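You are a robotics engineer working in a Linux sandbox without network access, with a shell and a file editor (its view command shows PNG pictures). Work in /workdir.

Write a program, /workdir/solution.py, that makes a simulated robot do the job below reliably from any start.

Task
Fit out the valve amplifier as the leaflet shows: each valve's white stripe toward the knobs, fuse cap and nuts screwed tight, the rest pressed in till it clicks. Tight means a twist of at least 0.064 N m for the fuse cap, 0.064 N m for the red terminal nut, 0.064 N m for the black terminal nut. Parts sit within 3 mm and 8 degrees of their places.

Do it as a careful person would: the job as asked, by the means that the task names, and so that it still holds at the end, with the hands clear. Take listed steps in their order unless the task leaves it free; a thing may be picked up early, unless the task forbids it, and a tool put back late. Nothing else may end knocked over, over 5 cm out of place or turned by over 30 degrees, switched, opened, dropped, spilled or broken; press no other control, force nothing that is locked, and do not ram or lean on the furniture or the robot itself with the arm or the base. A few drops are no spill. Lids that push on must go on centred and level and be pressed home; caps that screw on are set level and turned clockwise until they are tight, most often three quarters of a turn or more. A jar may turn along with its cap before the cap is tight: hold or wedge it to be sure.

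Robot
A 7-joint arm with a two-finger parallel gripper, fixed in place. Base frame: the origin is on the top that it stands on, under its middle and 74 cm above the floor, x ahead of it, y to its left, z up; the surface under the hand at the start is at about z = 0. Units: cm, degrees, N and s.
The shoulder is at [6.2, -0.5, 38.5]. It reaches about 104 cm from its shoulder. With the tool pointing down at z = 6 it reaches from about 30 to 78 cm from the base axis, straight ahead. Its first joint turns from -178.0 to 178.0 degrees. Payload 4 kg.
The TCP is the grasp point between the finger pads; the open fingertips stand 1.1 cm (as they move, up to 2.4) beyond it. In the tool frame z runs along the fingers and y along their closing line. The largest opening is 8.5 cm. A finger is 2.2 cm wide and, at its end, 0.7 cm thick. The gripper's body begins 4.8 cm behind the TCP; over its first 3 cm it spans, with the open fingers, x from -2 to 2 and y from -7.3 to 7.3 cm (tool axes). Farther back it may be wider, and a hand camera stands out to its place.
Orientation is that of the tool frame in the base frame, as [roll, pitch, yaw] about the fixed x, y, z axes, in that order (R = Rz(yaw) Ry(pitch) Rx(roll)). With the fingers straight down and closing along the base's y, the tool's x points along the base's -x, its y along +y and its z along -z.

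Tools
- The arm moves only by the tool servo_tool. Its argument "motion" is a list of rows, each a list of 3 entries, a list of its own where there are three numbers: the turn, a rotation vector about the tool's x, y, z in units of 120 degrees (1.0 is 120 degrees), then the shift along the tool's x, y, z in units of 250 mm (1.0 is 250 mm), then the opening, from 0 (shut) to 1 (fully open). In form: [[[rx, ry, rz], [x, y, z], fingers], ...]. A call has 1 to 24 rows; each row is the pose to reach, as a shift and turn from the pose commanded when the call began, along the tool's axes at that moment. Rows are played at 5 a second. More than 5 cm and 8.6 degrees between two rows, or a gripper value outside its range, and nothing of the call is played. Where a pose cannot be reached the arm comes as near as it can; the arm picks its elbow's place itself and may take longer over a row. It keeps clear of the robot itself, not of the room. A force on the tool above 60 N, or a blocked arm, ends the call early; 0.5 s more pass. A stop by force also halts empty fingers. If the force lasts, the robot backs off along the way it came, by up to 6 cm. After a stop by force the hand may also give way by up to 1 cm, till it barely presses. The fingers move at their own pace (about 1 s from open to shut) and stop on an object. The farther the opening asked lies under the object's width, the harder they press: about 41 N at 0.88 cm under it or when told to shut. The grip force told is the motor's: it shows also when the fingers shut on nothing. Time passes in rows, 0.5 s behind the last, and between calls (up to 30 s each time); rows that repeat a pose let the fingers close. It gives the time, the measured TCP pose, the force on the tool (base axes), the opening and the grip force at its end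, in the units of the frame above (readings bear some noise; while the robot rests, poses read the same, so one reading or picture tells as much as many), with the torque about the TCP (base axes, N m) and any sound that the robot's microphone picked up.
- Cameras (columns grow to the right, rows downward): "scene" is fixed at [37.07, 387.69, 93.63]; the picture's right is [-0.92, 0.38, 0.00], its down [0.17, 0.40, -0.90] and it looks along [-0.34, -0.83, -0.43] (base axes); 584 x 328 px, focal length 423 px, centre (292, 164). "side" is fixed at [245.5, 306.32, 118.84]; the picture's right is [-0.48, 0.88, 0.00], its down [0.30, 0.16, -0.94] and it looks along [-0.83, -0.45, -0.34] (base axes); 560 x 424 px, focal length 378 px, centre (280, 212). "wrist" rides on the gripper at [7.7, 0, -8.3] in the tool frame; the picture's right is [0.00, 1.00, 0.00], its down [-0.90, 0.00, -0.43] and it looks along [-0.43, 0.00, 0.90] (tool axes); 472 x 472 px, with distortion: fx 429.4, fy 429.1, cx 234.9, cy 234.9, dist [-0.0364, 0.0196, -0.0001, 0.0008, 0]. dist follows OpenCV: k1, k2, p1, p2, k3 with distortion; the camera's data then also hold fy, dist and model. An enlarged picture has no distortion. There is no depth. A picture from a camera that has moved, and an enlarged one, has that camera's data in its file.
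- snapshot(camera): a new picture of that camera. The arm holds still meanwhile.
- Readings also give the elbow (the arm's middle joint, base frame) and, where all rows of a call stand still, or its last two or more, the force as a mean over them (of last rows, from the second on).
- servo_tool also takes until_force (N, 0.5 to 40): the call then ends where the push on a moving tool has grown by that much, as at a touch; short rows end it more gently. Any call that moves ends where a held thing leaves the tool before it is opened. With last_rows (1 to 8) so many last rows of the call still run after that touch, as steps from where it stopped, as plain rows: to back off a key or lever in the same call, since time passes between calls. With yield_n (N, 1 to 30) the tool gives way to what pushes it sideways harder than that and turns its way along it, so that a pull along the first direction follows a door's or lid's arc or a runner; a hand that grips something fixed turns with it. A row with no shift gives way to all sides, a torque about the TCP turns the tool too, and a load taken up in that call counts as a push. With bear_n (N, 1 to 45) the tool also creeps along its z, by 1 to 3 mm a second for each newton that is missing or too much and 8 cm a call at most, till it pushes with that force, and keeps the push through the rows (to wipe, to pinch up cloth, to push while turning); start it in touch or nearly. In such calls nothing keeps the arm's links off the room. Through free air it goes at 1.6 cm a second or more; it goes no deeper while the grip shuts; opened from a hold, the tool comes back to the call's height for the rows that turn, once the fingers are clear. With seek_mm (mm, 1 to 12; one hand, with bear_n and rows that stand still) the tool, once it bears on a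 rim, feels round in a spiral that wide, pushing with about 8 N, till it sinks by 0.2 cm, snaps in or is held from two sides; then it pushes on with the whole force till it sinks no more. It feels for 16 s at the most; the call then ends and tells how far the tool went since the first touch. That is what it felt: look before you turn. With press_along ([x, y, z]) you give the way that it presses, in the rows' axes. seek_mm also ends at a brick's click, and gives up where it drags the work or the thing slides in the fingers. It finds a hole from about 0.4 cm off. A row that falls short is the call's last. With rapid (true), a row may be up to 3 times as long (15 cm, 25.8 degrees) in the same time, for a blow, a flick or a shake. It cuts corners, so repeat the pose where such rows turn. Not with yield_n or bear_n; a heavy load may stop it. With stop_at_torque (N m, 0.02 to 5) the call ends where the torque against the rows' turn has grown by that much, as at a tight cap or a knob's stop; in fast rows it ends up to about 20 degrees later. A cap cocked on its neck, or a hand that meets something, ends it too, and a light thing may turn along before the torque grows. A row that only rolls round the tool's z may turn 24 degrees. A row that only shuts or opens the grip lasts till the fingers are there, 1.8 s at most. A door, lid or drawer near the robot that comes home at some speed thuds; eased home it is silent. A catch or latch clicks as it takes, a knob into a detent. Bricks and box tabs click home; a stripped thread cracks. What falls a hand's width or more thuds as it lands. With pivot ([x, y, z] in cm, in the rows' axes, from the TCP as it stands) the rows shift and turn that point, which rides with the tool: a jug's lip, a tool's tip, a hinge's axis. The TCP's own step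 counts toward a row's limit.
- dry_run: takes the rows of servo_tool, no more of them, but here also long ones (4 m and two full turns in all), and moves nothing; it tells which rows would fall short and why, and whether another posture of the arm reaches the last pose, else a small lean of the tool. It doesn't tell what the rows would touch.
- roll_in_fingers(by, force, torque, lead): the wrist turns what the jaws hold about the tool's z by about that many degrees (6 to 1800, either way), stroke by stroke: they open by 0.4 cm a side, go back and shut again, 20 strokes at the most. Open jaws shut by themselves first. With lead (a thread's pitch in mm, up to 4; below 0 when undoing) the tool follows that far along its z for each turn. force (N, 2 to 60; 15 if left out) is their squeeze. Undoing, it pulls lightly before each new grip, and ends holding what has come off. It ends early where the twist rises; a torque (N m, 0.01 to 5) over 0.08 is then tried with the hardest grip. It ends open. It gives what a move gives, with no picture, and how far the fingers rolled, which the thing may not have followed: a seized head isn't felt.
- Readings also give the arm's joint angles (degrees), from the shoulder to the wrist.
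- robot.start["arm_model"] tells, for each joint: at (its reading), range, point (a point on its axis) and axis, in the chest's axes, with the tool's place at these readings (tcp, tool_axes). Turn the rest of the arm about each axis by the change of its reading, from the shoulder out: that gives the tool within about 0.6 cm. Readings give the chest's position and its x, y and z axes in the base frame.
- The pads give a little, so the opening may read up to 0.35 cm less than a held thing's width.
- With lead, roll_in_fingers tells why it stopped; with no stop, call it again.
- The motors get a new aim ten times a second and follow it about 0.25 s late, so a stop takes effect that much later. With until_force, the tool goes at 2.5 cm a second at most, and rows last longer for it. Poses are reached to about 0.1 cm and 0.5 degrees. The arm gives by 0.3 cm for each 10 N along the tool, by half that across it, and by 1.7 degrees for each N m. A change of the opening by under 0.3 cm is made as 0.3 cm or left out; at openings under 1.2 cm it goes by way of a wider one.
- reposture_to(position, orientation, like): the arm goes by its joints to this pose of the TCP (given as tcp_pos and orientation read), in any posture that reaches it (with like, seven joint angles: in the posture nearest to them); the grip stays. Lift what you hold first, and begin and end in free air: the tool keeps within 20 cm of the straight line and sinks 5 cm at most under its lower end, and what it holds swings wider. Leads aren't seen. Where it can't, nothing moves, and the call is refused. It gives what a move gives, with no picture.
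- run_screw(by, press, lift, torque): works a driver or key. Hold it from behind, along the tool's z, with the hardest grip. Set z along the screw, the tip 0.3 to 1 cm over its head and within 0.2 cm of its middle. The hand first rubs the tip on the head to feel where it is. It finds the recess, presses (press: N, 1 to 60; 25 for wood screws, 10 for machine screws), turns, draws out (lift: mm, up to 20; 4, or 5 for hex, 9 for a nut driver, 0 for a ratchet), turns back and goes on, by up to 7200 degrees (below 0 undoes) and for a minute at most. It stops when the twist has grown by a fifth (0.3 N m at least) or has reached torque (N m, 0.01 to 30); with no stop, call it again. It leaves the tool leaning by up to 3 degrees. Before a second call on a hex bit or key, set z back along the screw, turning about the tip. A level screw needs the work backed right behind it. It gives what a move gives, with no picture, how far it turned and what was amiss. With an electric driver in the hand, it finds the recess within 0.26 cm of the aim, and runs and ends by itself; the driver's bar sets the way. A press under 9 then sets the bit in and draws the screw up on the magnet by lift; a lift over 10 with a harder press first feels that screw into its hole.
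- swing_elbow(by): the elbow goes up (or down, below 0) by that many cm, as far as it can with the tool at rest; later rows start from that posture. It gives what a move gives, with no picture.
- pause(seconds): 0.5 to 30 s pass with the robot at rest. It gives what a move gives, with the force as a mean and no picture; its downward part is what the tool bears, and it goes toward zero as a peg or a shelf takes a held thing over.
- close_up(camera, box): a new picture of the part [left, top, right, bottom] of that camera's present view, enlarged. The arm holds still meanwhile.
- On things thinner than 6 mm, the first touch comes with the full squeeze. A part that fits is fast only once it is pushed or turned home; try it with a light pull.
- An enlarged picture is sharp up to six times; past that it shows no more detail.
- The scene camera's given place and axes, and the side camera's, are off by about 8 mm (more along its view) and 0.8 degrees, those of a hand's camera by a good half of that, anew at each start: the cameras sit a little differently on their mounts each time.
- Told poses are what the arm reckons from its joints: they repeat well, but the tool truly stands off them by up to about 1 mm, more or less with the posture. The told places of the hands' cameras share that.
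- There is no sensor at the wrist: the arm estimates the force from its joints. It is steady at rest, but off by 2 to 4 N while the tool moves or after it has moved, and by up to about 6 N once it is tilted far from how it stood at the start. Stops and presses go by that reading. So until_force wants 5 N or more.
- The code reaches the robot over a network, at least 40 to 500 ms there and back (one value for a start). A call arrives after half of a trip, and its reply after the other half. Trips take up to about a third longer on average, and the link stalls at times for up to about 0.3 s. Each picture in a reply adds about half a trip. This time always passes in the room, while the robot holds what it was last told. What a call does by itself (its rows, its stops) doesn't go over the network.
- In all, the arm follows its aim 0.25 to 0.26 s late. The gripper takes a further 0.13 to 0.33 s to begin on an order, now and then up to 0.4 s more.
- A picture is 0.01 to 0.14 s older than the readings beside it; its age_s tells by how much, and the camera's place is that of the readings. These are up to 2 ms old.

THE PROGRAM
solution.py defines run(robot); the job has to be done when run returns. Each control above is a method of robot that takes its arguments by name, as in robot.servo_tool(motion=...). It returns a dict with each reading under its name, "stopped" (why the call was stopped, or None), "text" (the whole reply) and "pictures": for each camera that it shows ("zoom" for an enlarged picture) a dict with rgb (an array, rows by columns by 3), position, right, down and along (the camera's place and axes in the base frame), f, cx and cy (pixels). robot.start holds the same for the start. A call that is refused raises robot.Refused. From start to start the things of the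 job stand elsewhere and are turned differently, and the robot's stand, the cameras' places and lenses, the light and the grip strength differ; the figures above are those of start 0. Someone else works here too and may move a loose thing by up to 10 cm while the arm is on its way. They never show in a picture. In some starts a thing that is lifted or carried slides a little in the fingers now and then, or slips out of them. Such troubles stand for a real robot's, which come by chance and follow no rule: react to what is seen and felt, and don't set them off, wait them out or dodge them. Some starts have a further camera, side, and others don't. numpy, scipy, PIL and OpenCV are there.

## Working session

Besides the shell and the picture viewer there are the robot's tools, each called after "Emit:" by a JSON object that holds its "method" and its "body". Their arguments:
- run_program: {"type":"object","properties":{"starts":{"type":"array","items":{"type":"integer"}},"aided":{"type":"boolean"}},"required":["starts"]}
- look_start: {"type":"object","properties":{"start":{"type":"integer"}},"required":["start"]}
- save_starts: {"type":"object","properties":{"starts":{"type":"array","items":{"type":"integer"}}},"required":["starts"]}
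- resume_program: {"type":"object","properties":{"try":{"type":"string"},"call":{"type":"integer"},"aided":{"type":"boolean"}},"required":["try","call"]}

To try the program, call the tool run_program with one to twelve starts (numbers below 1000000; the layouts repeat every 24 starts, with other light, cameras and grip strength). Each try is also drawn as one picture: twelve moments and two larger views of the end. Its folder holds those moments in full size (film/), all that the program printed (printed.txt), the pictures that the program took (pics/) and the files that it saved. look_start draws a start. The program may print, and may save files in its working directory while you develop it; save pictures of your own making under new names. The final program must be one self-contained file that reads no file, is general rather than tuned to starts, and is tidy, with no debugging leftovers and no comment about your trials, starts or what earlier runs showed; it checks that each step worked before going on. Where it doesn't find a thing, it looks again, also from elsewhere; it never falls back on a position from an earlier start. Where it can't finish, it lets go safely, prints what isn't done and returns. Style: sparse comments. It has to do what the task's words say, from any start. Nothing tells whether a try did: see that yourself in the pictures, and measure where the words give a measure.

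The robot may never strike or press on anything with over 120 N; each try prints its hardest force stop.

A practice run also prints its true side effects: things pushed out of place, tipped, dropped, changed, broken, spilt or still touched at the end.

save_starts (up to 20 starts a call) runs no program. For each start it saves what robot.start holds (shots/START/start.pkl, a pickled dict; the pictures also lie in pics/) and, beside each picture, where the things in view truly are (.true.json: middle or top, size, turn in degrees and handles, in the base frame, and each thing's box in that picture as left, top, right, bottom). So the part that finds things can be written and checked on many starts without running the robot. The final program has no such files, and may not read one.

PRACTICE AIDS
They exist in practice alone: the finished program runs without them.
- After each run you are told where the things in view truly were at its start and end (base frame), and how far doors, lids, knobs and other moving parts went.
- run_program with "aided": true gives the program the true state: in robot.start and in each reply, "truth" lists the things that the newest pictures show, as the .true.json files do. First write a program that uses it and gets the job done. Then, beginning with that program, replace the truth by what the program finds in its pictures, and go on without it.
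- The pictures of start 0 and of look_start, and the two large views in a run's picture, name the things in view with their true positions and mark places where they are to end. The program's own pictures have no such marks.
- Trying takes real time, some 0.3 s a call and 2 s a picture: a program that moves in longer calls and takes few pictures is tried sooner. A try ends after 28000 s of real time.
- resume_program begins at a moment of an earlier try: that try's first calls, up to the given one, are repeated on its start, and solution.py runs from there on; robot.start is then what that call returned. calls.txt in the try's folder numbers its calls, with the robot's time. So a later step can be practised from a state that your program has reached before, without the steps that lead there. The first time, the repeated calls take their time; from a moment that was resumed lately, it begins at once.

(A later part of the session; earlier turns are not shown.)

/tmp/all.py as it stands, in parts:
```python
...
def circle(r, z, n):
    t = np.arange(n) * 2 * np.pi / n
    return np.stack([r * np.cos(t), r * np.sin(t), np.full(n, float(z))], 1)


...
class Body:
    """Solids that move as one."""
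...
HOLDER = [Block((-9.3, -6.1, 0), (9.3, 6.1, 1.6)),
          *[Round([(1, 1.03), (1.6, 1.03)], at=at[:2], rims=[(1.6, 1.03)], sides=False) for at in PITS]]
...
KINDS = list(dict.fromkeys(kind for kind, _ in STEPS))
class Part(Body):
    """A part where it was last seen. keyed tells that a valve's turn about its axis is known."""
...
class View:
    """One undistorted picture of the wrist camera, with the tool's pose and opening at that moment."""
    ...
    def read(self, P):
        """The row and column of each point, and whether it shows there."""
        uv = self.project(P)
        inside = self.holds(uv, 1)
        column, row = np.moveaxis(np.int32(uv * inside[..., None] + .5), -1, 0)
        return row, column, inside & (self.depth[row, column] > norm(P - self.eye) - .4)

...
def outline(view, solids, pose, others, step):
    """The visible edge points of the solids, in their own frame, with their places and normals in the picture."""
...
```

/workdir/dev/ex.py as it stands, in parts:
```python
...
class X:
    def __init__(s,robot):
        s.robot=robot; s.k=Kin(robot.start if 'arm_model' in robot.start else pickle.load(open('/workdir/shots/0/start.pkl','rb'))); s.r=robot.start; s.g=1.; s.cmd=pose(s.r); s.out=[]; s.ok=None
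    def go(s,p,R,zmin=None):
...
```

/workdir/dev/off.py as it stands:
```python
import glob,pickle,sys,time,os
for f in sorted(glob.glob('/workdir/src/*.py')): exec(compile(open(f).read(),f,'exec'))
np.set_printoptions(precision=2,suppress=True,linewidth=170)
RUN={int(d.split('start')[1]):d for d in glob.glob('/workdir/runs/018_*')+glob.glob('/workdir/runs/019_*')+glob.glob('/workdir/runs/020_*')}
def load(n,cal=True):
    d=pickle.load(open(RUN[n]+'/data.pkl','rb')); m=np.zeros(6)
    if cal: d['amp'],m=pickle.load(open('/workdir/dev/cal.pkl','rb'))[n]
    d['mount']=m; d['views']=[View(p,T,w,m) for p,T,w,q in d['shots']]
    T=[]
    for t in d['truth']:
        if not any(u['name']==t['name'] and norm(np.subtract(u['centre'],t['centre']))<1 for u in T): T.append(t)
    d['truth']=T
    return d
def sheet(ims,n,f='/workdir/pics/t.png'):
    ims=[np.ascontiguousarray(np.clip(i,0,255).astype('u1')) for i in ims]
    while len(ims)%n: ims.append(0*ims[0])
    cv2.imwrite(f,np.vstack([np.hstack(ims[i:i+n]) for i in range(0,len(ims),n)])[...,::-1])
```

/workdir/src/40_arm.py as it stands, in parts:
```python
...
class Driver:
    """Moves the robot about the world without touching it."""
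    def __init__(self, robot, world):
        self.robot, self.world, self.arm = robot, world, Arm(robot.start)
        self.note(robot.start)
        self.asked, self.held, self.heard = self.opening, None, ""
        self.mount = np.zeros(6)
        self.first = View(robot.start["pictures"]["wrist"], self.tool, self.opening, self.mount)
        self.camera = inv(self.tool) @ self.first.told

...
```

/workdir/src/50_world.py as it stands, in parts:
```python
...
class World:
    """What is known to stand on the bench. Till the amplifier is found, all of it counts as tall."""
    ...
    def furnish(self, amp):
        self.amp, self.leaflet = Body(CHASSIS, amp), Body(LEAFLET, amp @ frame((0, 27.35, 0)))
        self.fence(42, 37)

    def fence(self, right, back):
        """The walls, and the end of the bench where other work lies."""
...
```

```bash
cd /workdir && wc runs/021_start9/log.txt && grep -v "turned\|refit" runs/021_start9/log.txt | head -150 | cut -c1-230
```

```text
  367  6258 34444 runs/021_start9/log.txt
[92 c56 p26] KNOWN [ 0.25 -0.02 -0.92  0.16  0.12  0.18] [('fuse', [51.0, 2.0, 2.0], 0, 1.0), ('transformer cover', [22.0, -39.0, 3.0], 0, 0.85), ('valve shield', [39.0, 13.0, 2.0], 90, 0.89), ('valve shield', [72.0, -4.0, 2.0], 9
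[106 c60 p28] EXAMINE transformer cover [ 21.89 -38.7    2.9 ] score 0.74 err [ 0.08  0.02 -0.06] tilt 0.0 0 yaw 155.3 -25.0 False
[108 c60 p28]  plan 4.3 goal [45.07 -7.55  5.57] 0 hold [-0.   -0.    4.87] lean 0/0 open 2.2 2.2
[119 c73 p29]  took w 5.62 5.6
[122 c76 p30]   inhand share 0.97 d [ 0.06 -0.01 -0.02] ang 0.92 err [-0.02  0.1  -0.09] tilt 0.3 1 yaw -135.1 45.0
[123 c77 p31]   amp shift [-0.01 -0.04 -0.08]
[128 c81 p31]      servo_tool {'until_force': 7} [45.01, -7.51, 10.51] F [-1.6, -0.9, 1.3] w 5.62 stopped in row 7: the force on the tool changed by as much as was asked; the commanded pose now lies on the ro
[130 c82 p31]      servo_tool {'until_force': 35} [45.0, -7.54, 10.2] F [-8.5, 0.6, 34.8] w 5.62 heard: snap
[130 c82 p31]   pressed [-0.05  0.03 -0.18] F [-8.5  0.6 34.8] snap
[140 c89 p33] EXAMINE transformer cover [ 10.75 -44.78   2.9 ] score 0.78 err [ 0.07 -0.   -0.06] tilt 0.0 0 yaw 46.2 -134.0 False
[140 c89 p33]  plan 5.8 goal [ 27.36 -25.19   5.57] 0 hold [-0.33  0.    4.72] lean 19/20 open 2.2 2.2
[151 c102 p34]  took w 6.01 6.0
[155 c105 p35]   inhand share 0.8 d [-0.05  0.04 -0.04] ang 0.31 err [ 0.05  0.04 -0.19] tilt 0.2 0 yaw 44.9 -135.0
[156 c106 p36]   amp shift [ 0.06 -0.05  0.  ]
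[160 c110 p36]      servo_tool {'until_force': 7} [27.66, -25.02, 10.34] F [-0.4, -1.1, 1.0] w 6.01 stopped in row 7: the force on the tool changed by as much as was asked; the commanded pose now lies on the ro
[162 c111 p36]      servo_tool {'until_force': 35} [27.62, -24.99, 9.94] F [-3.2, 1.1, 34.8] w 6.01 heard: snap
[162 c111 p36]   pressed [-0.05  0.   -0.36] F [-3.2  1.1 34.8] snap
[173 c119 p38] EXAMINE capacitor [ 24.2  -53.19   1.76] score 0.65 err [-0.02 -0.04 -0.1 ] tilt 90.0 90 yaw -148.2 -148.0 False
[178 c119 p38]  plan 23.8 goal [39.01 40.34 -0.  ] 0 hold [2.58 0.   5.45] lean 31/80 open 2.2 2.2
[179 c119 p38]  plan 3.8 goal [41.7  38.79  1.76] 90 hold [1.87 0.   4.  ] lean 14/0 open 2.2 2.2
[192 c132 p39]  took w 3.35 3.5
[201 c137 p40]   inhand share 0.96 d [-0.08  0.05  0.12] ang 1.23 err [ 0.01  0.01 -0.09] tilt 89.9 90 yaw -120.0 61.0
[203 c139 p40]      servo_tool {'until_force': 6} [38.29, 40.74, 3.48] F [-0.5, -0.2, -0.5] w 3.35 stopped in row 3: the force on the tool changed by as much as was asked; the commanded pose now lies on the ro
[211 c146 p42] EXAMINE capacitor [39.04 40.3   1.67] score 0.73 err [ 0.1  -0.01 -0.  ] tilt 90.0 90 yaw -30.6 60.0 False
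[211 c146 p42]  plan 5.6 goal [ 39.05 -13.55   5.57] 0 hold [-0.71  0.    5.23] lean 60/30 open 2.2 2.2
[224 c159 p43]  took w 3.35 3.5
[226 c160 p43] REFUSED reposture_to it found no way there; nothing moved
[226 c160 p43] TROUBLE no free way there
[227 c161 p43]      servo_tool {} [37.26, 41.27, 34.0] F [-1.4, 0.8, -0.5] w 8.53 heard: thud
[232 c166 p45] EXAMINE capacitor [39.09 40.2  33.32] NONE
[239 c170 p47] EXAMINE capacitor [38.97 40.46  1.76] score 0.66 err [ 0.1  -0.02 -0.05] tilt 90.0 90 yaw 149.7 60.0 False
[240 c170 p47]  plan 5.3 goal [ 39.05 -13.55   5.57] 0 hold [-0.71  0.    5.23] lean 59/30 open 2.2 2.2
[250 c181 p48]  took w 3.38 3.5
[251 c182 p48] REFUSED reposture_to it found no way there; nothing moved
[251 c182 p48] TROUBLE no free way there
[252 c183 p48]      servo_tool {} [37.06, 41.3, 21.0] F [-1.3, 1.0, -0.4] w 8.5 heard: thud
[258 c188 p50] EXAMINE capacitor [38.89 40.23 20.36] NONE
[265 c192 p52] EXAMINE capacitor [38.59 40.46  1.76] score 0.6 err [ 0.08  0.   -0.07] tilt 90.0 90 yaw 148.5 59.0 False
[265 c192 p52]  plan 5.7 goal [ 39.05 -13.55   5.57] 0 hold [-0.71  0.    5.23] lean 60/30 open 2.2 2.2
[279 c206 p53]  took w 3.49 3.5
[283 c208 p53] REFUSED reposture_to it found no way there; nothing moved
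[283 c208 p53] TROUBLE no free way there
[284 c209 p53]      servo_tool {} [64.24, 45.6, 40.72] F [0.8, -2.1, 0.8] w 8.53 heard: thud
[289 c214 p55] EXAMINE capacitor [64.81 47.68 40.08] NONE
[299 c220 p57] EXAMINE capacitor [ 17.63 -31.4    3.1 ] score 0.36 err [ 0.08  0.04 -0.11] tilt 0.0 0 yaw -0.0 -131.0 False
[300 c220 p57]  plan 0.3 goal [ 39.05 -13.55   5.57] 0 hold [-0.    0.    4.82] lean 0/0 open 2.2 2.2
[304 c224 p58] TROUBLE the capacitor has moved
[313 c231 p60] EXAMINE capacitor [ 17.87 -31.42   2.99] NONE
[323 c238 p63] EXAMINE capacitor [ 16.51 -24.23   3.1 ] score 0.37 err [ 0.05  0.05 -0.1 ] tilt 0.0 0 yaw -0.0 -124.0 False
[324 c238 p63]  plan 1.0 goal [ 39.05 -13.55   5.57] 0 hold [-0.    0.    4.82] lean 0/0 open 2.2 2.2
[333 c250 p64]  took w 3.46 3.5
[338 c253 p65]   inhand share 0.93 d [-0.04 -0.01  0.06] ang -1.11 err [ 0.04 -0.03 -0.1 ] tilt 0.1 0 yaw 90.2 -34.0
[339 c254 p66]   amp shift [ 0.05 -0.04  0.01]
[341 c256 p66]      servo_tool {'until_force': 7} [39.09, -13.62, 10.41] F [-1.1, 0.1, 0.3] w 3.46 stopped in row 3: the force on the tool changed by as much as was asked; the commanded pose now lies on the ro
[343 c257 p66]      servo_tool {'until_force': 35} [39.03, -13.59, 10.3] F [-1.0, -0.4, -2.4] w 3.46 heard: snap stopped in row 8: the force on the tool changed by as much as was asked; the commanded pose now lies on the ro
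[343 c257 p66]   pressed [-0.06 -0.01 -0.12] F [-1.  -0.4 -2.4] snap
[603 c445 p156] TROUBLE no capacitor is in sight
[851 c632 p246] TROUBLE no capacitor is in sight
[1109 c819 p336] TROUBLE no capacitor is in sight
[1367 c1006 p426] TROUBLE no capacitor is in sight
[1624 c1193 p516] TROUBLE no capacitor is in sight
[1880 c1380 p606] TROUBLE no capacitor is in sight
[1890 c1387 p608] EXAMINE fuse [50.67  2.06  1.59] score 1 err [ 0.08  0.06 -0.02] tilt 0.0 0 yaw -134.9 -135.0 False
[1891 c1387 p608]  plan 1.7 goal [36.96  2.72  5.77] 0 hold [-0.    0.    4.81] lean 0/0 open 2.2 2.2
[1902 c1398 p609]  took w 0.61 0.6
[1907 c1401 p610]   inhand share 0.7 d [-0.07 -0.01  0.03] ang -0.54 err [ 0.12 -0.04 -0.11] tilt 0.0 0 yaw -134.9 -138.0
[1908 c1402 p611]   amp shift [ 0.01 -0.04  0.03]
[1910 c1404 p611]   pressed [ 0.04  0.02 -0.02] F [-1.5 -0.1 -0.2] 
[1919 c1412 p613] EXAMINE fuse cap [ -1.28 -26.34   1.15] score 0.7 err [-0.02  0.01 -0.08] tilt 0.0 0 yaw 0.0 -157.0 False
[1920 c1412 p613]  plan 1.5 goal [36.96  2.72  7.12] 0 hold [0.31 0.   3.05] lean 10/10 open 2.2 2.2
[1930 c1423 p614]  took w 2.16 2.2
[1935 c1426 p615]   inhand share 0.93 d [-0.06 -0.    0.04] ang -0.31 err [ 0.03  0.06 -0.07] tilt 0.1 0 yaw 135.0 -22.0
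[1936 c1427 p616]   amp shift [-0.02 -0.01  0.04]
[1937 c1428 p616]   free turn [56 88]
[1942 c1433 p616]      servo_tool {'until_force': 6} [36.61, 2.75, 10.48] F [-0.7, 0.4, -0.8] w 2.16 stopped in row 3: the force on the tool changed by as much as was asked; the commanded pose now lies on the ro
[2081 c1506 p618] EXAMINE red terminal nut [  7.79 -15.86   0.85] score 0.71 err [ 0.04  0.03 -0.05] tilt 0.0 0 yaw -0.0 -163.0 False
[2083 c1506 p618]  plan 4.4 goal [ 20.66 -13.51   6.07] 0 hold [-0.71  0.    3.11] lean 18/18 open 1.2 2.2
[2094 c1515 p619]  took w 1.84 1.89
[2099 c1518 p620]   inhand share 0.91 d [ 0.  0. -0.] ang -0.33 err [-0.    0.   -0.04] tilt 0.3 0 yaw 44.8 -118.0
[2100 c1519 p621]   amp shift [-0.   -0.07  0.04]
[2103 c1522 p621]   free turn [68 72]
[2110 c1527 p621]      servo_tool {'until_force': 6} [21.31, -13.26, 9.79] F [1.2, 0.0, 0.6] w 1.84 stopped in row 2: the force on the tool changed by as much as was asked; the commanded pose now lies on the ro
[2375 c1641 p623] EXAMINE black terminal nut [ 14.79 -51.1    0.85] score 0.43 err [-0.01  0.05 -0.08] tilt 0.0 0 yaw -0.0 -44.0 False
[2376 c1641 p623]  plan 3.6 goal [ 17.26 -16.9    6.07] 0 hold [-0.71  0.    3.11] lean 18/18 open 2.2 2.2
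[2387 c1655 p624]  took w 1.87 1.89
[2387 c1655 p624] TROUBLE no free way there
[2389 c1656 p624]      servo_tool {} [15.1, -50.48, 16.62] F [0.9, -1.3, 0.4] w 8.53 heard: thud
[2392 c1659 p625] EXAMINE black terminal nut [ 14.59 -50.98  14.36] NONE
[2402 c1666 p628] EXAMINE black terminal nut [ 13.13 -51.82   0.85] NONE
[2409 c1672 p631] EXAMINE black terminal nut [ 13.25 -51.95   0.85] NONE
[2409 c1672 p631] TROUBLE no black terminal nut is in sight
[2651 c1859 p721] TROUBLE no black terminal nut is in sight
[2895 c2046 p811] TROUBLE no black terminal nut is in sight
[3159 c2233 p901] TROUBLE no black terminal nut is in sight
[3401 c2420 p991] TROUBLE no black terminal nut is in sight
[3412 c2426 p993] EXAMINE lamp lens [46.77 18.95  0.75] score 0.88 err [-0.04 -0.05 -0.08] tilt 0.0 0 yaw 0.0 -167.0 False
[3413 c2426 p993]  plan 4.0 goal [33.56 -0.67  6.02] 0 hold [0.4 0.  2.9] lean 9/10 open 2.2 2.2
[3425 c2438 p994]  took w 1.76 1.8
[3432 c2441 p995]   inhand share 0.94 d [-0.04  0.01 -0.01] ang 0.37 err [ 0.    0.04 -0.11] tilt 0.4 0 yaw -59.7 133.0
[3433 c2442 p996]   amp shift [-0.1  -0.03  0.03]
[3437 c2446 p996]      servo_tool {'until_force': 7} [33.68, -0.45, 8.91] F [-0.7, 0.2, 1.3] w 1.76 stopped in row 3: the force on the tool changed by as much as was asked; the commanded pose now lies on the ro
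[3440 c2447 p996]      servo_tool {'until_force': 35} [33.69, -0.38, 8.36] F [-3.6, 0.5, 33.3] w 1.73 heard: snap
[3440 c2447 p996]   pressed [ 0.04 -0.01 -0.58] F [-3.6  0.5 33.3] snap
[3450 c2455 p998] EXAMINE large knob [  7.5  -37.1    0.92] score 0.62 err [-0.04  0.08 -0.01] tilt 0.0 0 yaw 0.0 -119.0 False
[3450 c2455 p998]  plan 2.2 goal [29.38 -4.83  5.87] 0 hold [0.34 0.   2.9 ] lean 10/10 open 2.2 2.2
[3462 c2467 p999]  took w 3.28 3.38
[3469 c2470 p1000]   inhand share 0.96 d [-0.03  0.02  0.08] ang -0.99 err [ 0.02 -0.05 -0.05] tilt 0.3 0 yaw 15.3 -104.0
[3470 c2471 p1001]   amp shift [-0.07 -0.04 -0.01]
[3473 c2473 p1001]      servo_tool {'until_force': 7} [29.63, -4.93, 8.77] F [-0.7, 0.0, 1.8] w 3.28 stopped in row 3: the force on the tool changed by as much as was asked; the commanded pose now lies on the ro
[3476 c2474 p1001]      servo_tool {'until_force': 35} [29.68, -4.92, 8.53] F [-1.3, -0.8, -0.4] w 3.28 heard: snap stopped in row 7: the force on the tool changed by as much as was asked; the commanded pose now lies on the ro
[3476 c2474 p1001]   pressed [ 0.06 -0.05 -0.16] F [-1.3 -0.8 -0.4] snap
[3486 c2482 p1003] EXAMINE small knob [ 10.3  -31.73   0.9 ] score 0.51 err [-0.06 -0.   -0.01] tilt 0.0 0 yaw -0.0 -58.0 False
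[3487 c2482 p1003]  plan 2.7 goal [24.92 -9.28  5.87] 0 hold [0.35 0.   2.99] lean 9/10 open 2.2 2.2
[3500 c2495 p1004]  took w 2.41 2.38
[3506 c2498 p1005]   inhand share 0.97 d [-0.02  0.03  0.04] ang -0.51 err [-0.01 -0.05  0.01] tilt 0.2 0 yaw 0.0 -58.0
[3507 c2499 p1006]   amp shift [-0.04 -0.02 -0.02]
[3510 c2503 p1006]      servo_tool {'until_force': 7} [25.14, -9.44, 9.88] F [-1.6, -1.0, 2.0] w 2.41 stopped in row 2: the force on the tool changed by as much as was asked; the commanded pose now lies on the ro
[3518 c2504 p1006]      servo_tool {'bear_n': 10} [25.11, -9.54, 8.93] F [-1.5, 0.0, 4.0] w 2.41 the tool went since the first touch: [-0.04, -0.04, 0.03] stopped in row 3: it sank and bears again, or is held from two sides; the c
[3518 c2504 p1006] TROUBLE stopped in row 3: it sank and bears again, or is held from two sides; the commanded pose is now the measured one
[3526 c2510 p1008] EXAMINE small knob [24.85 -9.36  6.8 ] NONE
[3661 c2623 p1063] TROUBLE no small knob is in sight
[3908 c2810 p1153] TROUBLE no small knob is in sight
[4144 c2997 p1243] TROUBLE no small knob is in sight
[4381 c3184 p1333] TROUBLE no small knob is in sight
[4629 c3371 p1423] TROUBLE no small knob is in sight
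[4640 c3377 p1425] EXAMINE small valve [47.67  7.99  1.45] score 0.78 err [-0.04  0.05 -0.04] tilt 90.9 91 yaw -143.4 124.0 False
[4641 c3377 p1425]  plan 5.6 goal [46.07 33.25 -0.  ] 0 hold [1.67 0.   6.77] lean 30/59 open 1.2 2.2
[4658 c3394 p1426]  took w 2.84 2.84
[4664 c3396 p1426] REFUSED reposture_to it found no way there; nothing moved
[4664 c3396 p1426] TROUBLE no free way there
[4666 c3397 p1426]      servo_tool {} [80.51, 31.11, 57.42] F [-0.2, 2.2, 1.4] w 8.53 heard: thud
[4671 c3402 p1428] EXAMINE small valve [82.64 31.69 55.32] NONE
[4679 c3406 p1430] EXAMINE small valve [61.6  18.19  1.45] score 0.69 err [ 0.04  0.07 -0.03] tilt 91.6 90 yaw -28.1 62.0 False
[4679 c3406 p1430]  plan 5.7 goal [50.3  26.17 -0.  ] 0 hold [1.46 0.   6.06] lean 11/80 open 2.2 2.2
[4693 c3419 p1431]  took w 2.74 2.84
[4713 c3424 p1432]   inhand share 0.72 d [-0.25 -0.02  0.07] ang -0.18 err [ 0.05 -0.1   0.08] tilt 0.3 2 yaw -53.9 -157.0
[4717 c3428 p1432]      servo_tool {'until_force': 6} [49.36, 27.42, 6.06] F [-0.2, 1.4, 1.1] w 2.74 stopped in row 2: the force on the tool changed by as much as was asked; the commanded pose now lies on the ro
[4725 c3435 p1434]    stripe [-157.19   24.42]
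[4725 c3435 p1434] EXAMINE small valve [50.25 26.18  4.27] score 0.38 err [ 0.05  0.01 -0.01] tilt 0.0 0 yaw -157.2 -158.0 True
[4725 c3435 p1434]  plan 0.5 goal [40.91 -2.38  5.92] 0 hold [-0.    0.    6.68] lean 0/0 open 2.2 2.2
[4736 c3448 p1435]  took w 2.66 2.84
[4741 c3451 p1436]   inhand share 0.76 d [-0.1  -0.02  0.14] ang 0.65 err [-0.04 -0.05 -0.05] tilt 0.1 1 yaw -135.5 -136.0
[4742 c3452 p1437]   amp shift [ 0.01 -0.04 -0.01]
[4747 c3456 p1437]      servo_tool {'until_force': 7} [40.81, -2.43, 12.69] F [-0.7, 0.8, 1.7] w 2.66 stopped in row 3: the force on the tool changed by as much as was asked; the commanded pose now lies on the ro
[4750 c3457 p1437]      servo_tool {'until_force': 35} [40.85, -2.41, 12.56] F [-2.0, 0.5, 2.5] w 2.66 heard: snap stopped in row 8: the force on the tool changed by as much as was asked; the commanded pose now lies on the ro
[4750 c3457 p1437]   pressed [-0.06  0.   -0.05] F [-2.   0.5  2.5] snap
[4987 c3645 p1527] TROUBLE no small valve is in sight
[5271 c3832 p1617] TROUBLE no small valve is in sight
[5556 c4019 p1707] TROUBLE no small valve is in sight
[5815 c4206 p1797] TROUBLE no small valve is in sight
```

```bash
cd /workdir
ls -la runs/021_start9/data.pkl; du -sh runs/021_start9; grep -v "turned\|refit\|is in sight" runs/021_start9/log.txt | tail -n +124 | cut -c1-200 | sed 's/stopped in row.*was asked.*//' ; grep turned runs/021_start9/log.txt | cut -c1-70 | paste - - 
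```

```text
-rw-r--r-- 1 agent agent 250700508 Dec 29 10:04 runs/021_start9/data.pkl
1.2G	runs/021_start9
[4725 c3435 p1434]  plan 0.5 goal [40.91 -2.38  5.92] 0 hold [-0.    0.    6.68] lean 0/0 open 2.2 2.2
[4736 c3448 p1435]  took w 2.66 2.84
[4741 c3451 p1436]   inhand share 0.76 d [-0.1  -0.02  0.14] ang 0.65 err [-0.04 -0.05 -0.05] tilt 0.1 1 yaw -135.5 -136.0
[4742 c3452 p1437]   amp shift [ 0.01 -0.04 -0.01]
[4747 c3456 p1437]      servo_tool {'until_force': 7} [40.81, -2.43, 12.69] F [-0.7, 0.8, 1.7] w 2.66 
[4750 c3457 p1437]      servo_tool {'until_force': 35} [40.85, -2.41, 12.56] F [-2.0, 0.5, 2.5] w 2.66 heard: snap 
[4750 c3457 p1437]   pressed [-0.06  0.   -0.05] F [-2.   0.5  2.5] snap
[6344 c4589 p1979] EXAMINE valve shield [72.25 -4.25  2.05] score 0.81 err [-0.04  0.   -0.11] tilt 90.0 90 yaw -30.9 149.0 False
[6344 c4589 p1979]  plan 5.1 goal [47.48 31.83 -0.  ] 0 hold [0.74 0.   7.2 ] lean 0/89 open 2.2 2.2
[6358 c4600 p1980]  took w 4.03 4.1
[6375 c4606 p1981]   inhand share 0.97 d [-0.15  0.01 -0.06] ang 0.4 err [0.08 0.01 0.02] tilt 0.3 0 yaw 149.8 150.0
[6380 c4610 p1981]      servo_tool {'until_force': 6} [46.86, 32.12, 7.27] F [0.5, 3.0, 2.4] w 4.03 
[6389 c4617 p1983] EXAMINE valve shield [47.5  31.74  4.97] NONE
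[6399 c4621 p1985] EXAMINE valve shield [39.4  13.12  2.05] score 0.8 err [-0.02  0.02 -0.1 ] tilt 90.0 90 yaw 116.1 -64.0 False
[6399 c4621 p1985]  plan 6.8 goal [40.91 -2.38  5.57] 0 hold [-0.95  0.    8.15] lean 44/45 open 2.2 2.2
[6417 c4634 p1986]  took w 4.07 4.1
[6417 c4634 p1986] REFUSED reposture_to it found no way there; nothing moved
[6417 c4634 p1986] TROUBLE no free way there
[6419 c4635 p1986]      servo_tool {} [37.86, 15.68, 19.9] F [-1.9, 2.4, 1.5] w 8.53 heard: thud
[6429 c4640 p1988] EXAMINE valve shield [39.31 12.8  18.98] NONE
[6439 c4644 p1990] EXAMINE valve shield [43.05  8.72  2.05] score 0.73 err [ 0.06  0.01 -0.01] tilt 90.0 90 yaw 25.6 116.0 False
[6440 c4644 p1990]  plan 6.1 goal [47.46 17.69 -0.  ] 0 hold [1.34 0.   7.2 ] lean 15/89 open 2.2 2.2
[6460 c4657 p1991]  took w 4.0 4.1
[6472 c4662 p1992]   inhand share 0.92 d [-0.07  0.   -0.09] ang 1.66 err [ 0.04 -0.07 -0.02] tilt 0.3 0 yaw 105.3 -79.0
[6476 c4666 p1992]      servo_tool {'until_force': 6} [46.86, 18.84, 7.19] F [-0.1, 2.0, 2.5] w 4.0 
[6485 c4673 p1994] EXAMINE valve shield [47.5  17.7   4.89] NONE
[6870 c4946 p2125] EXAMINE valve shield [47.54 31.52  4.9 ] NONE
[8540 c6151 p2704] EXAMINE medium valve [70.27  8.99  1.84] score 0.81 err [-0.05 -0.01  0.01] tilt 87.4 87 yaw -79.2 14.0 False
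[8541 c6151 p2704]  plan 5.5 goal [46.04 19.11 -0.  ] 0 hold [1.27 0.   3.13] lean 27/59 open 2.2 2.2
[8569 c6169 p2705]  took w 3.1 3.1
[8589 c6175 p2705]      servo_tool {'until_force': 10} [45.35, 20.16, 13.01] F [0.5, 3.9, 3.9] w 3.1 
[8589 c6175 p2705] TROUBLE something is in the way
[8599 c6181 p2707] EXAMINE medium valve [45.98 19.28 14.93] NONE
[8607 c6185 p2709] EXAMINE medium valve [41.81 21.05  1.84] score 0.8 err [ 0.04  0.07 -0.02] tilt 86.9 87 yaw 127.7 38.0 False
[8608 c6185 p2709]  plan 2.9 goal [40.43 41.75 -0.  ] 0 hold [1.2  0.   7.15] lean 26/59 open 2.2 2.2
[8628 c6198 p2710]  took w 3.67 3.74
[8645 c6201 p2711]   inhand share 0.83 d [-0.03  0.02  0.01] ang -0.72 err [-0.06 -0.    0.25] tilt 0.1 1 yaw 0.0 -90.0
[8649 c6205 p2711]      servo_tool {'until_force': 6} [39.22, 41.82, 7.39] F [-0.3, 4.6, 2.8] w 3.67 
[8659 c6212 p2713]    stripe [-87.62  48.69]
[8663 c6214 p2714]    stripe [-2.52  0.89]
[8663 c6214 p2714] EXAMINE medium valve [40.47 41.82  5.23] score 0.56 err [-0.02  0.05  0.02] tilt 0.0 0 yaw -90.1 -90.0 True
[8663 c6214 p2714]  plan 0.9 goal [ 31.56 -11.69   5.92] 0 hold [-0.    0.    7.24] lean 0/0 open 2.2 2.2
[8678 c6226 p2715]  took w 3.6 3.74
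[8686 c6231 p2716]   inhand share 0.68 d [ 0.12  0.02 -0.18] ang -0.26 err [-0.01  0.07  0.01] tilt 0.1 0 yaw -135.1 -135.0
[8687 c6232 p2717]   amp shift [ 0.01 -0.   -0.02]
[8692 c6235 p2717]      servo_tool {'until_force': 7} [31.56, -11.68, 13.33] F [1.2, 2.7, 2.8] w 3.6 
[8695 c6236 p2717]      servo_tool {'until_force': 35} [31.5, -11.7, 13.18] F [0.4, 2.6, 3.2] w 3.6 heard: snap 
[8695 c6236 p2717]   pressed [-0.06 -0.01  0.02] F [0.4 2.6 3.2] snap
[8707 c6243 p2719] EXAMINE large valve [30.03 29.38  2.13] score 0.65 err [ 0.05 -0.01  0.06] tilt 85.1 85 yaw -15.6 60.0 False
[8707 c6243 p2719]  plan 2.3 goal [33.35 34.69 -0.  ] 0 hold [0.49 0.   8.04] lean 40/44 open 2.2 2.2
[8722 c6256 p2720]  took w 4.36 4.44
[8734 c6259 p2721]   inhand share 0.46 d [0.16 0.01 0.04] ang -2.17 err [-0.03 -0.05  0.09] tilt 0.3 0 yaw 144.1 162.0
[8736 c6261 p2721]      servo_tool {'until_force': 6} [33.79, 34.36, 8.14] F [4.1, 0.1, 4.0] w 4.36 
[8745 c6268 p2723] EXAMINE large valve [33.39 34.64  5.95] NONE
[8755 c6272 p2725] EXAMINE large valve [19.89 11.21  2.13] score 0.68 err [ 0.04 -0.02 -0.03] tilt 85.6 86 yaw -115.3 -26.0 False
[8756 c6272 p2725]  plan 14.5 goal [39.01 40.34 -0.  ] 0 hold [2.09 0.   7.55] lean 18/89 open 2.2 2.2
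[8757 c6272 p2725]  plan 2.1 goal [44.44 31.18  1.67] 86 hold [0.67 0.   7.37] lean 19/19 open 2.2 2.2
[8772 c6283 p2726]  took w 4.36 4.44
[8781 c6287 p2727]   inhand share 0.67 d [0.03 0.02 0.07] ang -0.79 err [ 0.04 -0.03 -0.04] tilt 85.7 86 yaw 117.5 -150.0
[8784 c6290 p2727]      servo_tool {'until_force': 6} [40.83, 37.58, 3.71] F [1.4, 2.7, 3.7] w 4.36 
[8784 c6290 p2727] TROUBLE it didn't come to rest on the bench
[8786 c6292 p2727]      servo_tool {} [40.85, 37.5, 11.65] F [1.2, 2.1, 3.6] w 8.5 heard: thud, thud
[8793 c6296 p2729] EXAMINE large valve [41.57 36.31  2.92] NONE
[8803 c6302 p2732] EXAMINE large valve [41.81 36.14  2.13] NONE
[8814 c6308 p2735] EXAMINE large valve [41.79 36.51  2.13] NONE
[8826 c6316 p2738] EXAMINE large valve [41.83 36.28  2.13] NONE
[8837 c6322 p2741] EXAMINE large valve [41.68 36.39  2.13] NONE
[8849 c6331 p2744] EXAMINE large valve [41.68 36.39  2.13] score 0.39 err [0.03 0.05 0.01] tilt 85.4 86 yaw 119.6 -150.0 False
[8850 c6331 p2744]  plan 2.5 goal [27.68 29.04 -0.  ] 0 hold [0.49 0.   8.04] lean 40/44 open 2.2 2.2
[8863 c6345 p2745]  took w 4.36 4.44
[8865 c6346 p2745] REFUSED reposture_to it found no way there; nothing moved
[8865 c6346 p2745] TROUBLE no free way there
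[8866 c6347 p2745]      servo_tool {} [40.5, 38.18, 34.17] F [0.2, 4.2, 1.5] w 8.53 heard: thud, thud
[8875 c6352 p2747] EXAMINE large valve [41.54 36.34 33.54] NONE
[10398 c7590 p3342] END
[1946 c1434 p616]    turned 144 10.43 [ 1.3 -6.2  2.5] -0.01 2.16	[1955 c1439 p616]    turned 288 10.7 [ 0.3 -3.   2.3] -0.05 2.2
[1963 c1444 p616]    turned 432 10.69 [-1.4 -3.1  5.8] 0.08 2.2	[1974 c1449 p616]    turned 576 10.59 [-2.6 -2.4  5.6] 0.1 2.16
[1985 c1454 p616]    turned 720 10.51 [ 0.  -5.9  2.9] 0.08 2.12	[1995 c1459 p616]    turned 864 10.42 [-1.4 -4.5  2.1] 0.07 2.16
[2004 c1464 p616]    turned 1008 10.38 [-1.7 -5.5  2.4] -0.01 2.2	[2014 c1469 p616]    turned 1152 10.29 [ 3.  -2.4  1.7] 0.41 2.12
[2023 c1474 p616]    turned 1296 10.23 [ 1.3 -2.3  2.9] 0.37 2.12	[2033 c1479 p616]    turned 1440 10.19 [ 0.2 -1.4  2.2] 0.46 2.12
[2042 c1484 p616]    turned 1584 10.12 [ 1.1 -2.8  3.8] 0.35 2.12	[2052 c1489 p616]    turned 1728 10.12 [3.9 0.7 1.5] 0.41 2.12
[2062 c1494 p616]    turned 1872 10.11 [ 1.8 -4.6  2.5] 0.49 2.12	[2072 c1499 p616]    turned 2016 10.16 [ 0.8 -1.9  2.6] 0.43 2.12
[2116 c1528 p621]    turned 140 9.75 [-3.2  0.7  3.4] -0.09 1.84	[2124 c1533 p621]    turned 280 10.22 [-5.1 -2.5  3.4] -0.14 1.87
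[2134 c1538 p621]    turned 420 10.15 [-1.3  1.1  2.9] -0.04 1.87	[2144 c1543 p621]    turned 560 10.08 [-0.7  1.2  4.3] -0.06 1.84
[2153 c1548 p621]    turned 700 10.01 [-2.8  1.7  3. ] 0.03 1.87	[2163 c1553 p621]    turned 840 9.98 [-2.1 -0.7  3.1] 0.0 1.87
[2173 c1558 p621]    turned 980 9.91 [-1.7  2.6  3. ] -0.03 1.84	[2184 c1563 p621]    turned 1120 9.92 [0.8 2.9 4.3] 0.07 1.87
[2194 c1568 p621]    turned 1260 9.81 [-1.1 -0.5  2.3] -0.01 1.87	[2210 c1573 p621]    turned 1400 9.79 [-5.8  1.6  3.5] -0.07 1.84
[2226 c1578 p621]    turned 1540 9.68 [-2.2 -0.2  4.1] -0.05 1.87	[2243 c1583 p621]    turned 1680 9.63 [-5.6  1.5  3.8] 0.03 1.84
[2263 c1588 p621]    turned 1820 9.54 [-1.7 -0.4  7.3] 0.01 1.87	[2281 c1593 p621]    turned 1960 9.55 [-3.3  1.4  4.3] 0.13 1.87
[2299 c1598 p621]    turned 2100 9.5 [-1.7 -2.6  4.1] -0.04 1.84	[2312 c1603 p621]    turned 2240 9.31 [2.5 0.7 0. ] 0.14 1.87
[2321 c1608 p621]    turned 2380 9.2 [-0.4 -0.9  0.2] 0.08 1.87	[2330 c1613 p621]    turned 2520 9.21 [-0.9  1.2  0.8] 0.06 1.87
[2339 c1618 p621]    turned 2660 9.15 [-0.7  0.1  0. ] 0.04 1.87	[2348 c1623 p621]    turned 2800 9.12 [ 0.3 -0.1  0.4] 0.23 1.87
[2357 c1628 p621]    turned 2940 9.13 [-1.9  0.4  0.1] 0.11 1.87	[2366 c1633 p621]    turned 3080 9.1 [0.3 0.  0.6] 0.1 1.87
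```

```bash
cd /workdir && export OMP_NUM_THREADS=1 OPENBLAS_NUM_THREADS=1 && cat > /tmp/a.py <<'E'
import pickle
d=pickle.load(open('/workdir/runs/021_start9/data.pkl','rb'))
log=open('/workdir/runs/021_start9/log.txt').read().split('\n')
import re
keep=set(range(66))
for l in log:
    m=re.match(r'\[\d+ c\d+ p(\d+)\]',l)
    if m and 'in sight' not in l and 'END' not in l: keep|={int(m[1])-1,int(m[1])-2}
d['shots']={k:d['shots'][k] for k in sorted(keep)}
pickle.dump(d,open('/workdir/runs/021_start9/data.pkl','wb')); print(len(keep))
E
python3 /tmp/a.py; rm -rf runs/021_start9/pics; du -sh runs; df -h /workdir | tail -1; cat >> dev/off.py <<'E'
K={k.name:k for k in KINDS}
class Run:
    def __init__(s,r):
        s.dir=glob.glob('/workdir/runs/%s*'%r)[0]; s.d=pickle.load(open(s.dir+'/data.pkl','rb')); s.shots=s.d['shots']
    def view(s,k):
        x=s.shots[k]; p=dict(x['pic']); p['rgb']=cv2.imdecode(p['rgb'],1); return View(p,x['tool'],x['opening'],s.d['mount'])
    def world(s,k):
        d=s.d; w=World(); w.furnish(d['amp']); w.fence(43,38); w.wood=d['wood']; w.leaflet.pose=d['leaflet']; w.explored=True
        w.holder=None if d['holder'] is None else Body(HOLDER,d['holder'])
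        for a,T,seat in s.shots[k]['parts']:
            w.parts.append(Part(K[a],T)); w.parts[-1].seat=seat
        return w
    def drive(s,k):
        class R: start=dict(s.d['start'],pictures=pickle.load(open('/workdir/shots/0/start.pkl','rb'))['pictures'])
        d=Driver(R,s.world(k)); d.q,d.tool,d.opening=s.shots[k]['q'],s.shots[k]['tool'],s.shots[k]['opening']; return d
    def show(s,ks,n=4,size=380,over=True,gain=1):
        ims=[]
        for k in ks:
            v=s.view(k); im=np.ascontiguousarray(cv2.resize(v.rgb*gain,(size,size))); x=s.shots[k]
            if over:
                for a,T in [(a,T) for a,T,_ in x['parts']]+([(x['held'][0],x['tool']@x['held'][1])] if x['held'] else []):
                    for p in outline(v,K[a].solids,T,[],.5)[1]: cv2.circle(im,tuple(np.int32(p*size/v.rgb.shape[0])),1,(255,255,0),-1)
            cv2.putText(im,str(k),(4,16),0,.55,(0,255,0),2); ims.append(im)
        sheet(ims,n)
E
grep KNOWN runs/021_start9/log.txt | tr -d "'" | sed 's/\.0,/,/g'; cat > /tmp/a.py <<'E'
exec(open('/workdir/dev/off.py').read())
r=Run('021'); r.show([55,56,57,1432,1433,1981,1982,2721,2722,2730,2731,1006],4,360,False)
E
python3 /tmp/a.py
```

```text
179
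813M	runs
/dev/vda        252G  2.3G   79G   3% /
[92 c56 p26] KNOWN [ 0.25 -0.02 -0.92  0.16  0.12  0.18] [(fuse, [51, 2, 2.0], 0, 1.0), (transformer cover, [22, -39, 3.0], 0, 0.85), (valve shield, [39, 13, 2.0], 90, 0.89), (valve shield, [72, -4, 2.0], 90, 0.89), (transformer cover, [11, -45, 3.0], 0, 0.73), (large valve, [31, 25, 2.0], 86, 0.79), (medium valve, [70, 9, 2.0], 88, 0.84), (large valve, [20, 11, 2.0], 86, 0.73), (small valve, [48, 8, 1.0], 91, 0.77), (capacitor, [24, -53, 2.0], 90, 0.71), (small valve, [62, 18, 1.0], 91, 0.59), (capacitor, [18, -31, 3.0], 0, 0.53), (large knob, [7, -37, 1.0], 0, 0.73), (lamp lens, [47, 19, 1.0], 0, 0.91), (red terminal nut, [8, -16, 1.0], 0, 0.79), (black terminal nut, [-1, -26, 1.0], 0, 0.77), (small knob, [10, -32, 1.0], 0, 0.69), (black terminal nut, [15, -51, 1.0], 0, 0.39)]
```

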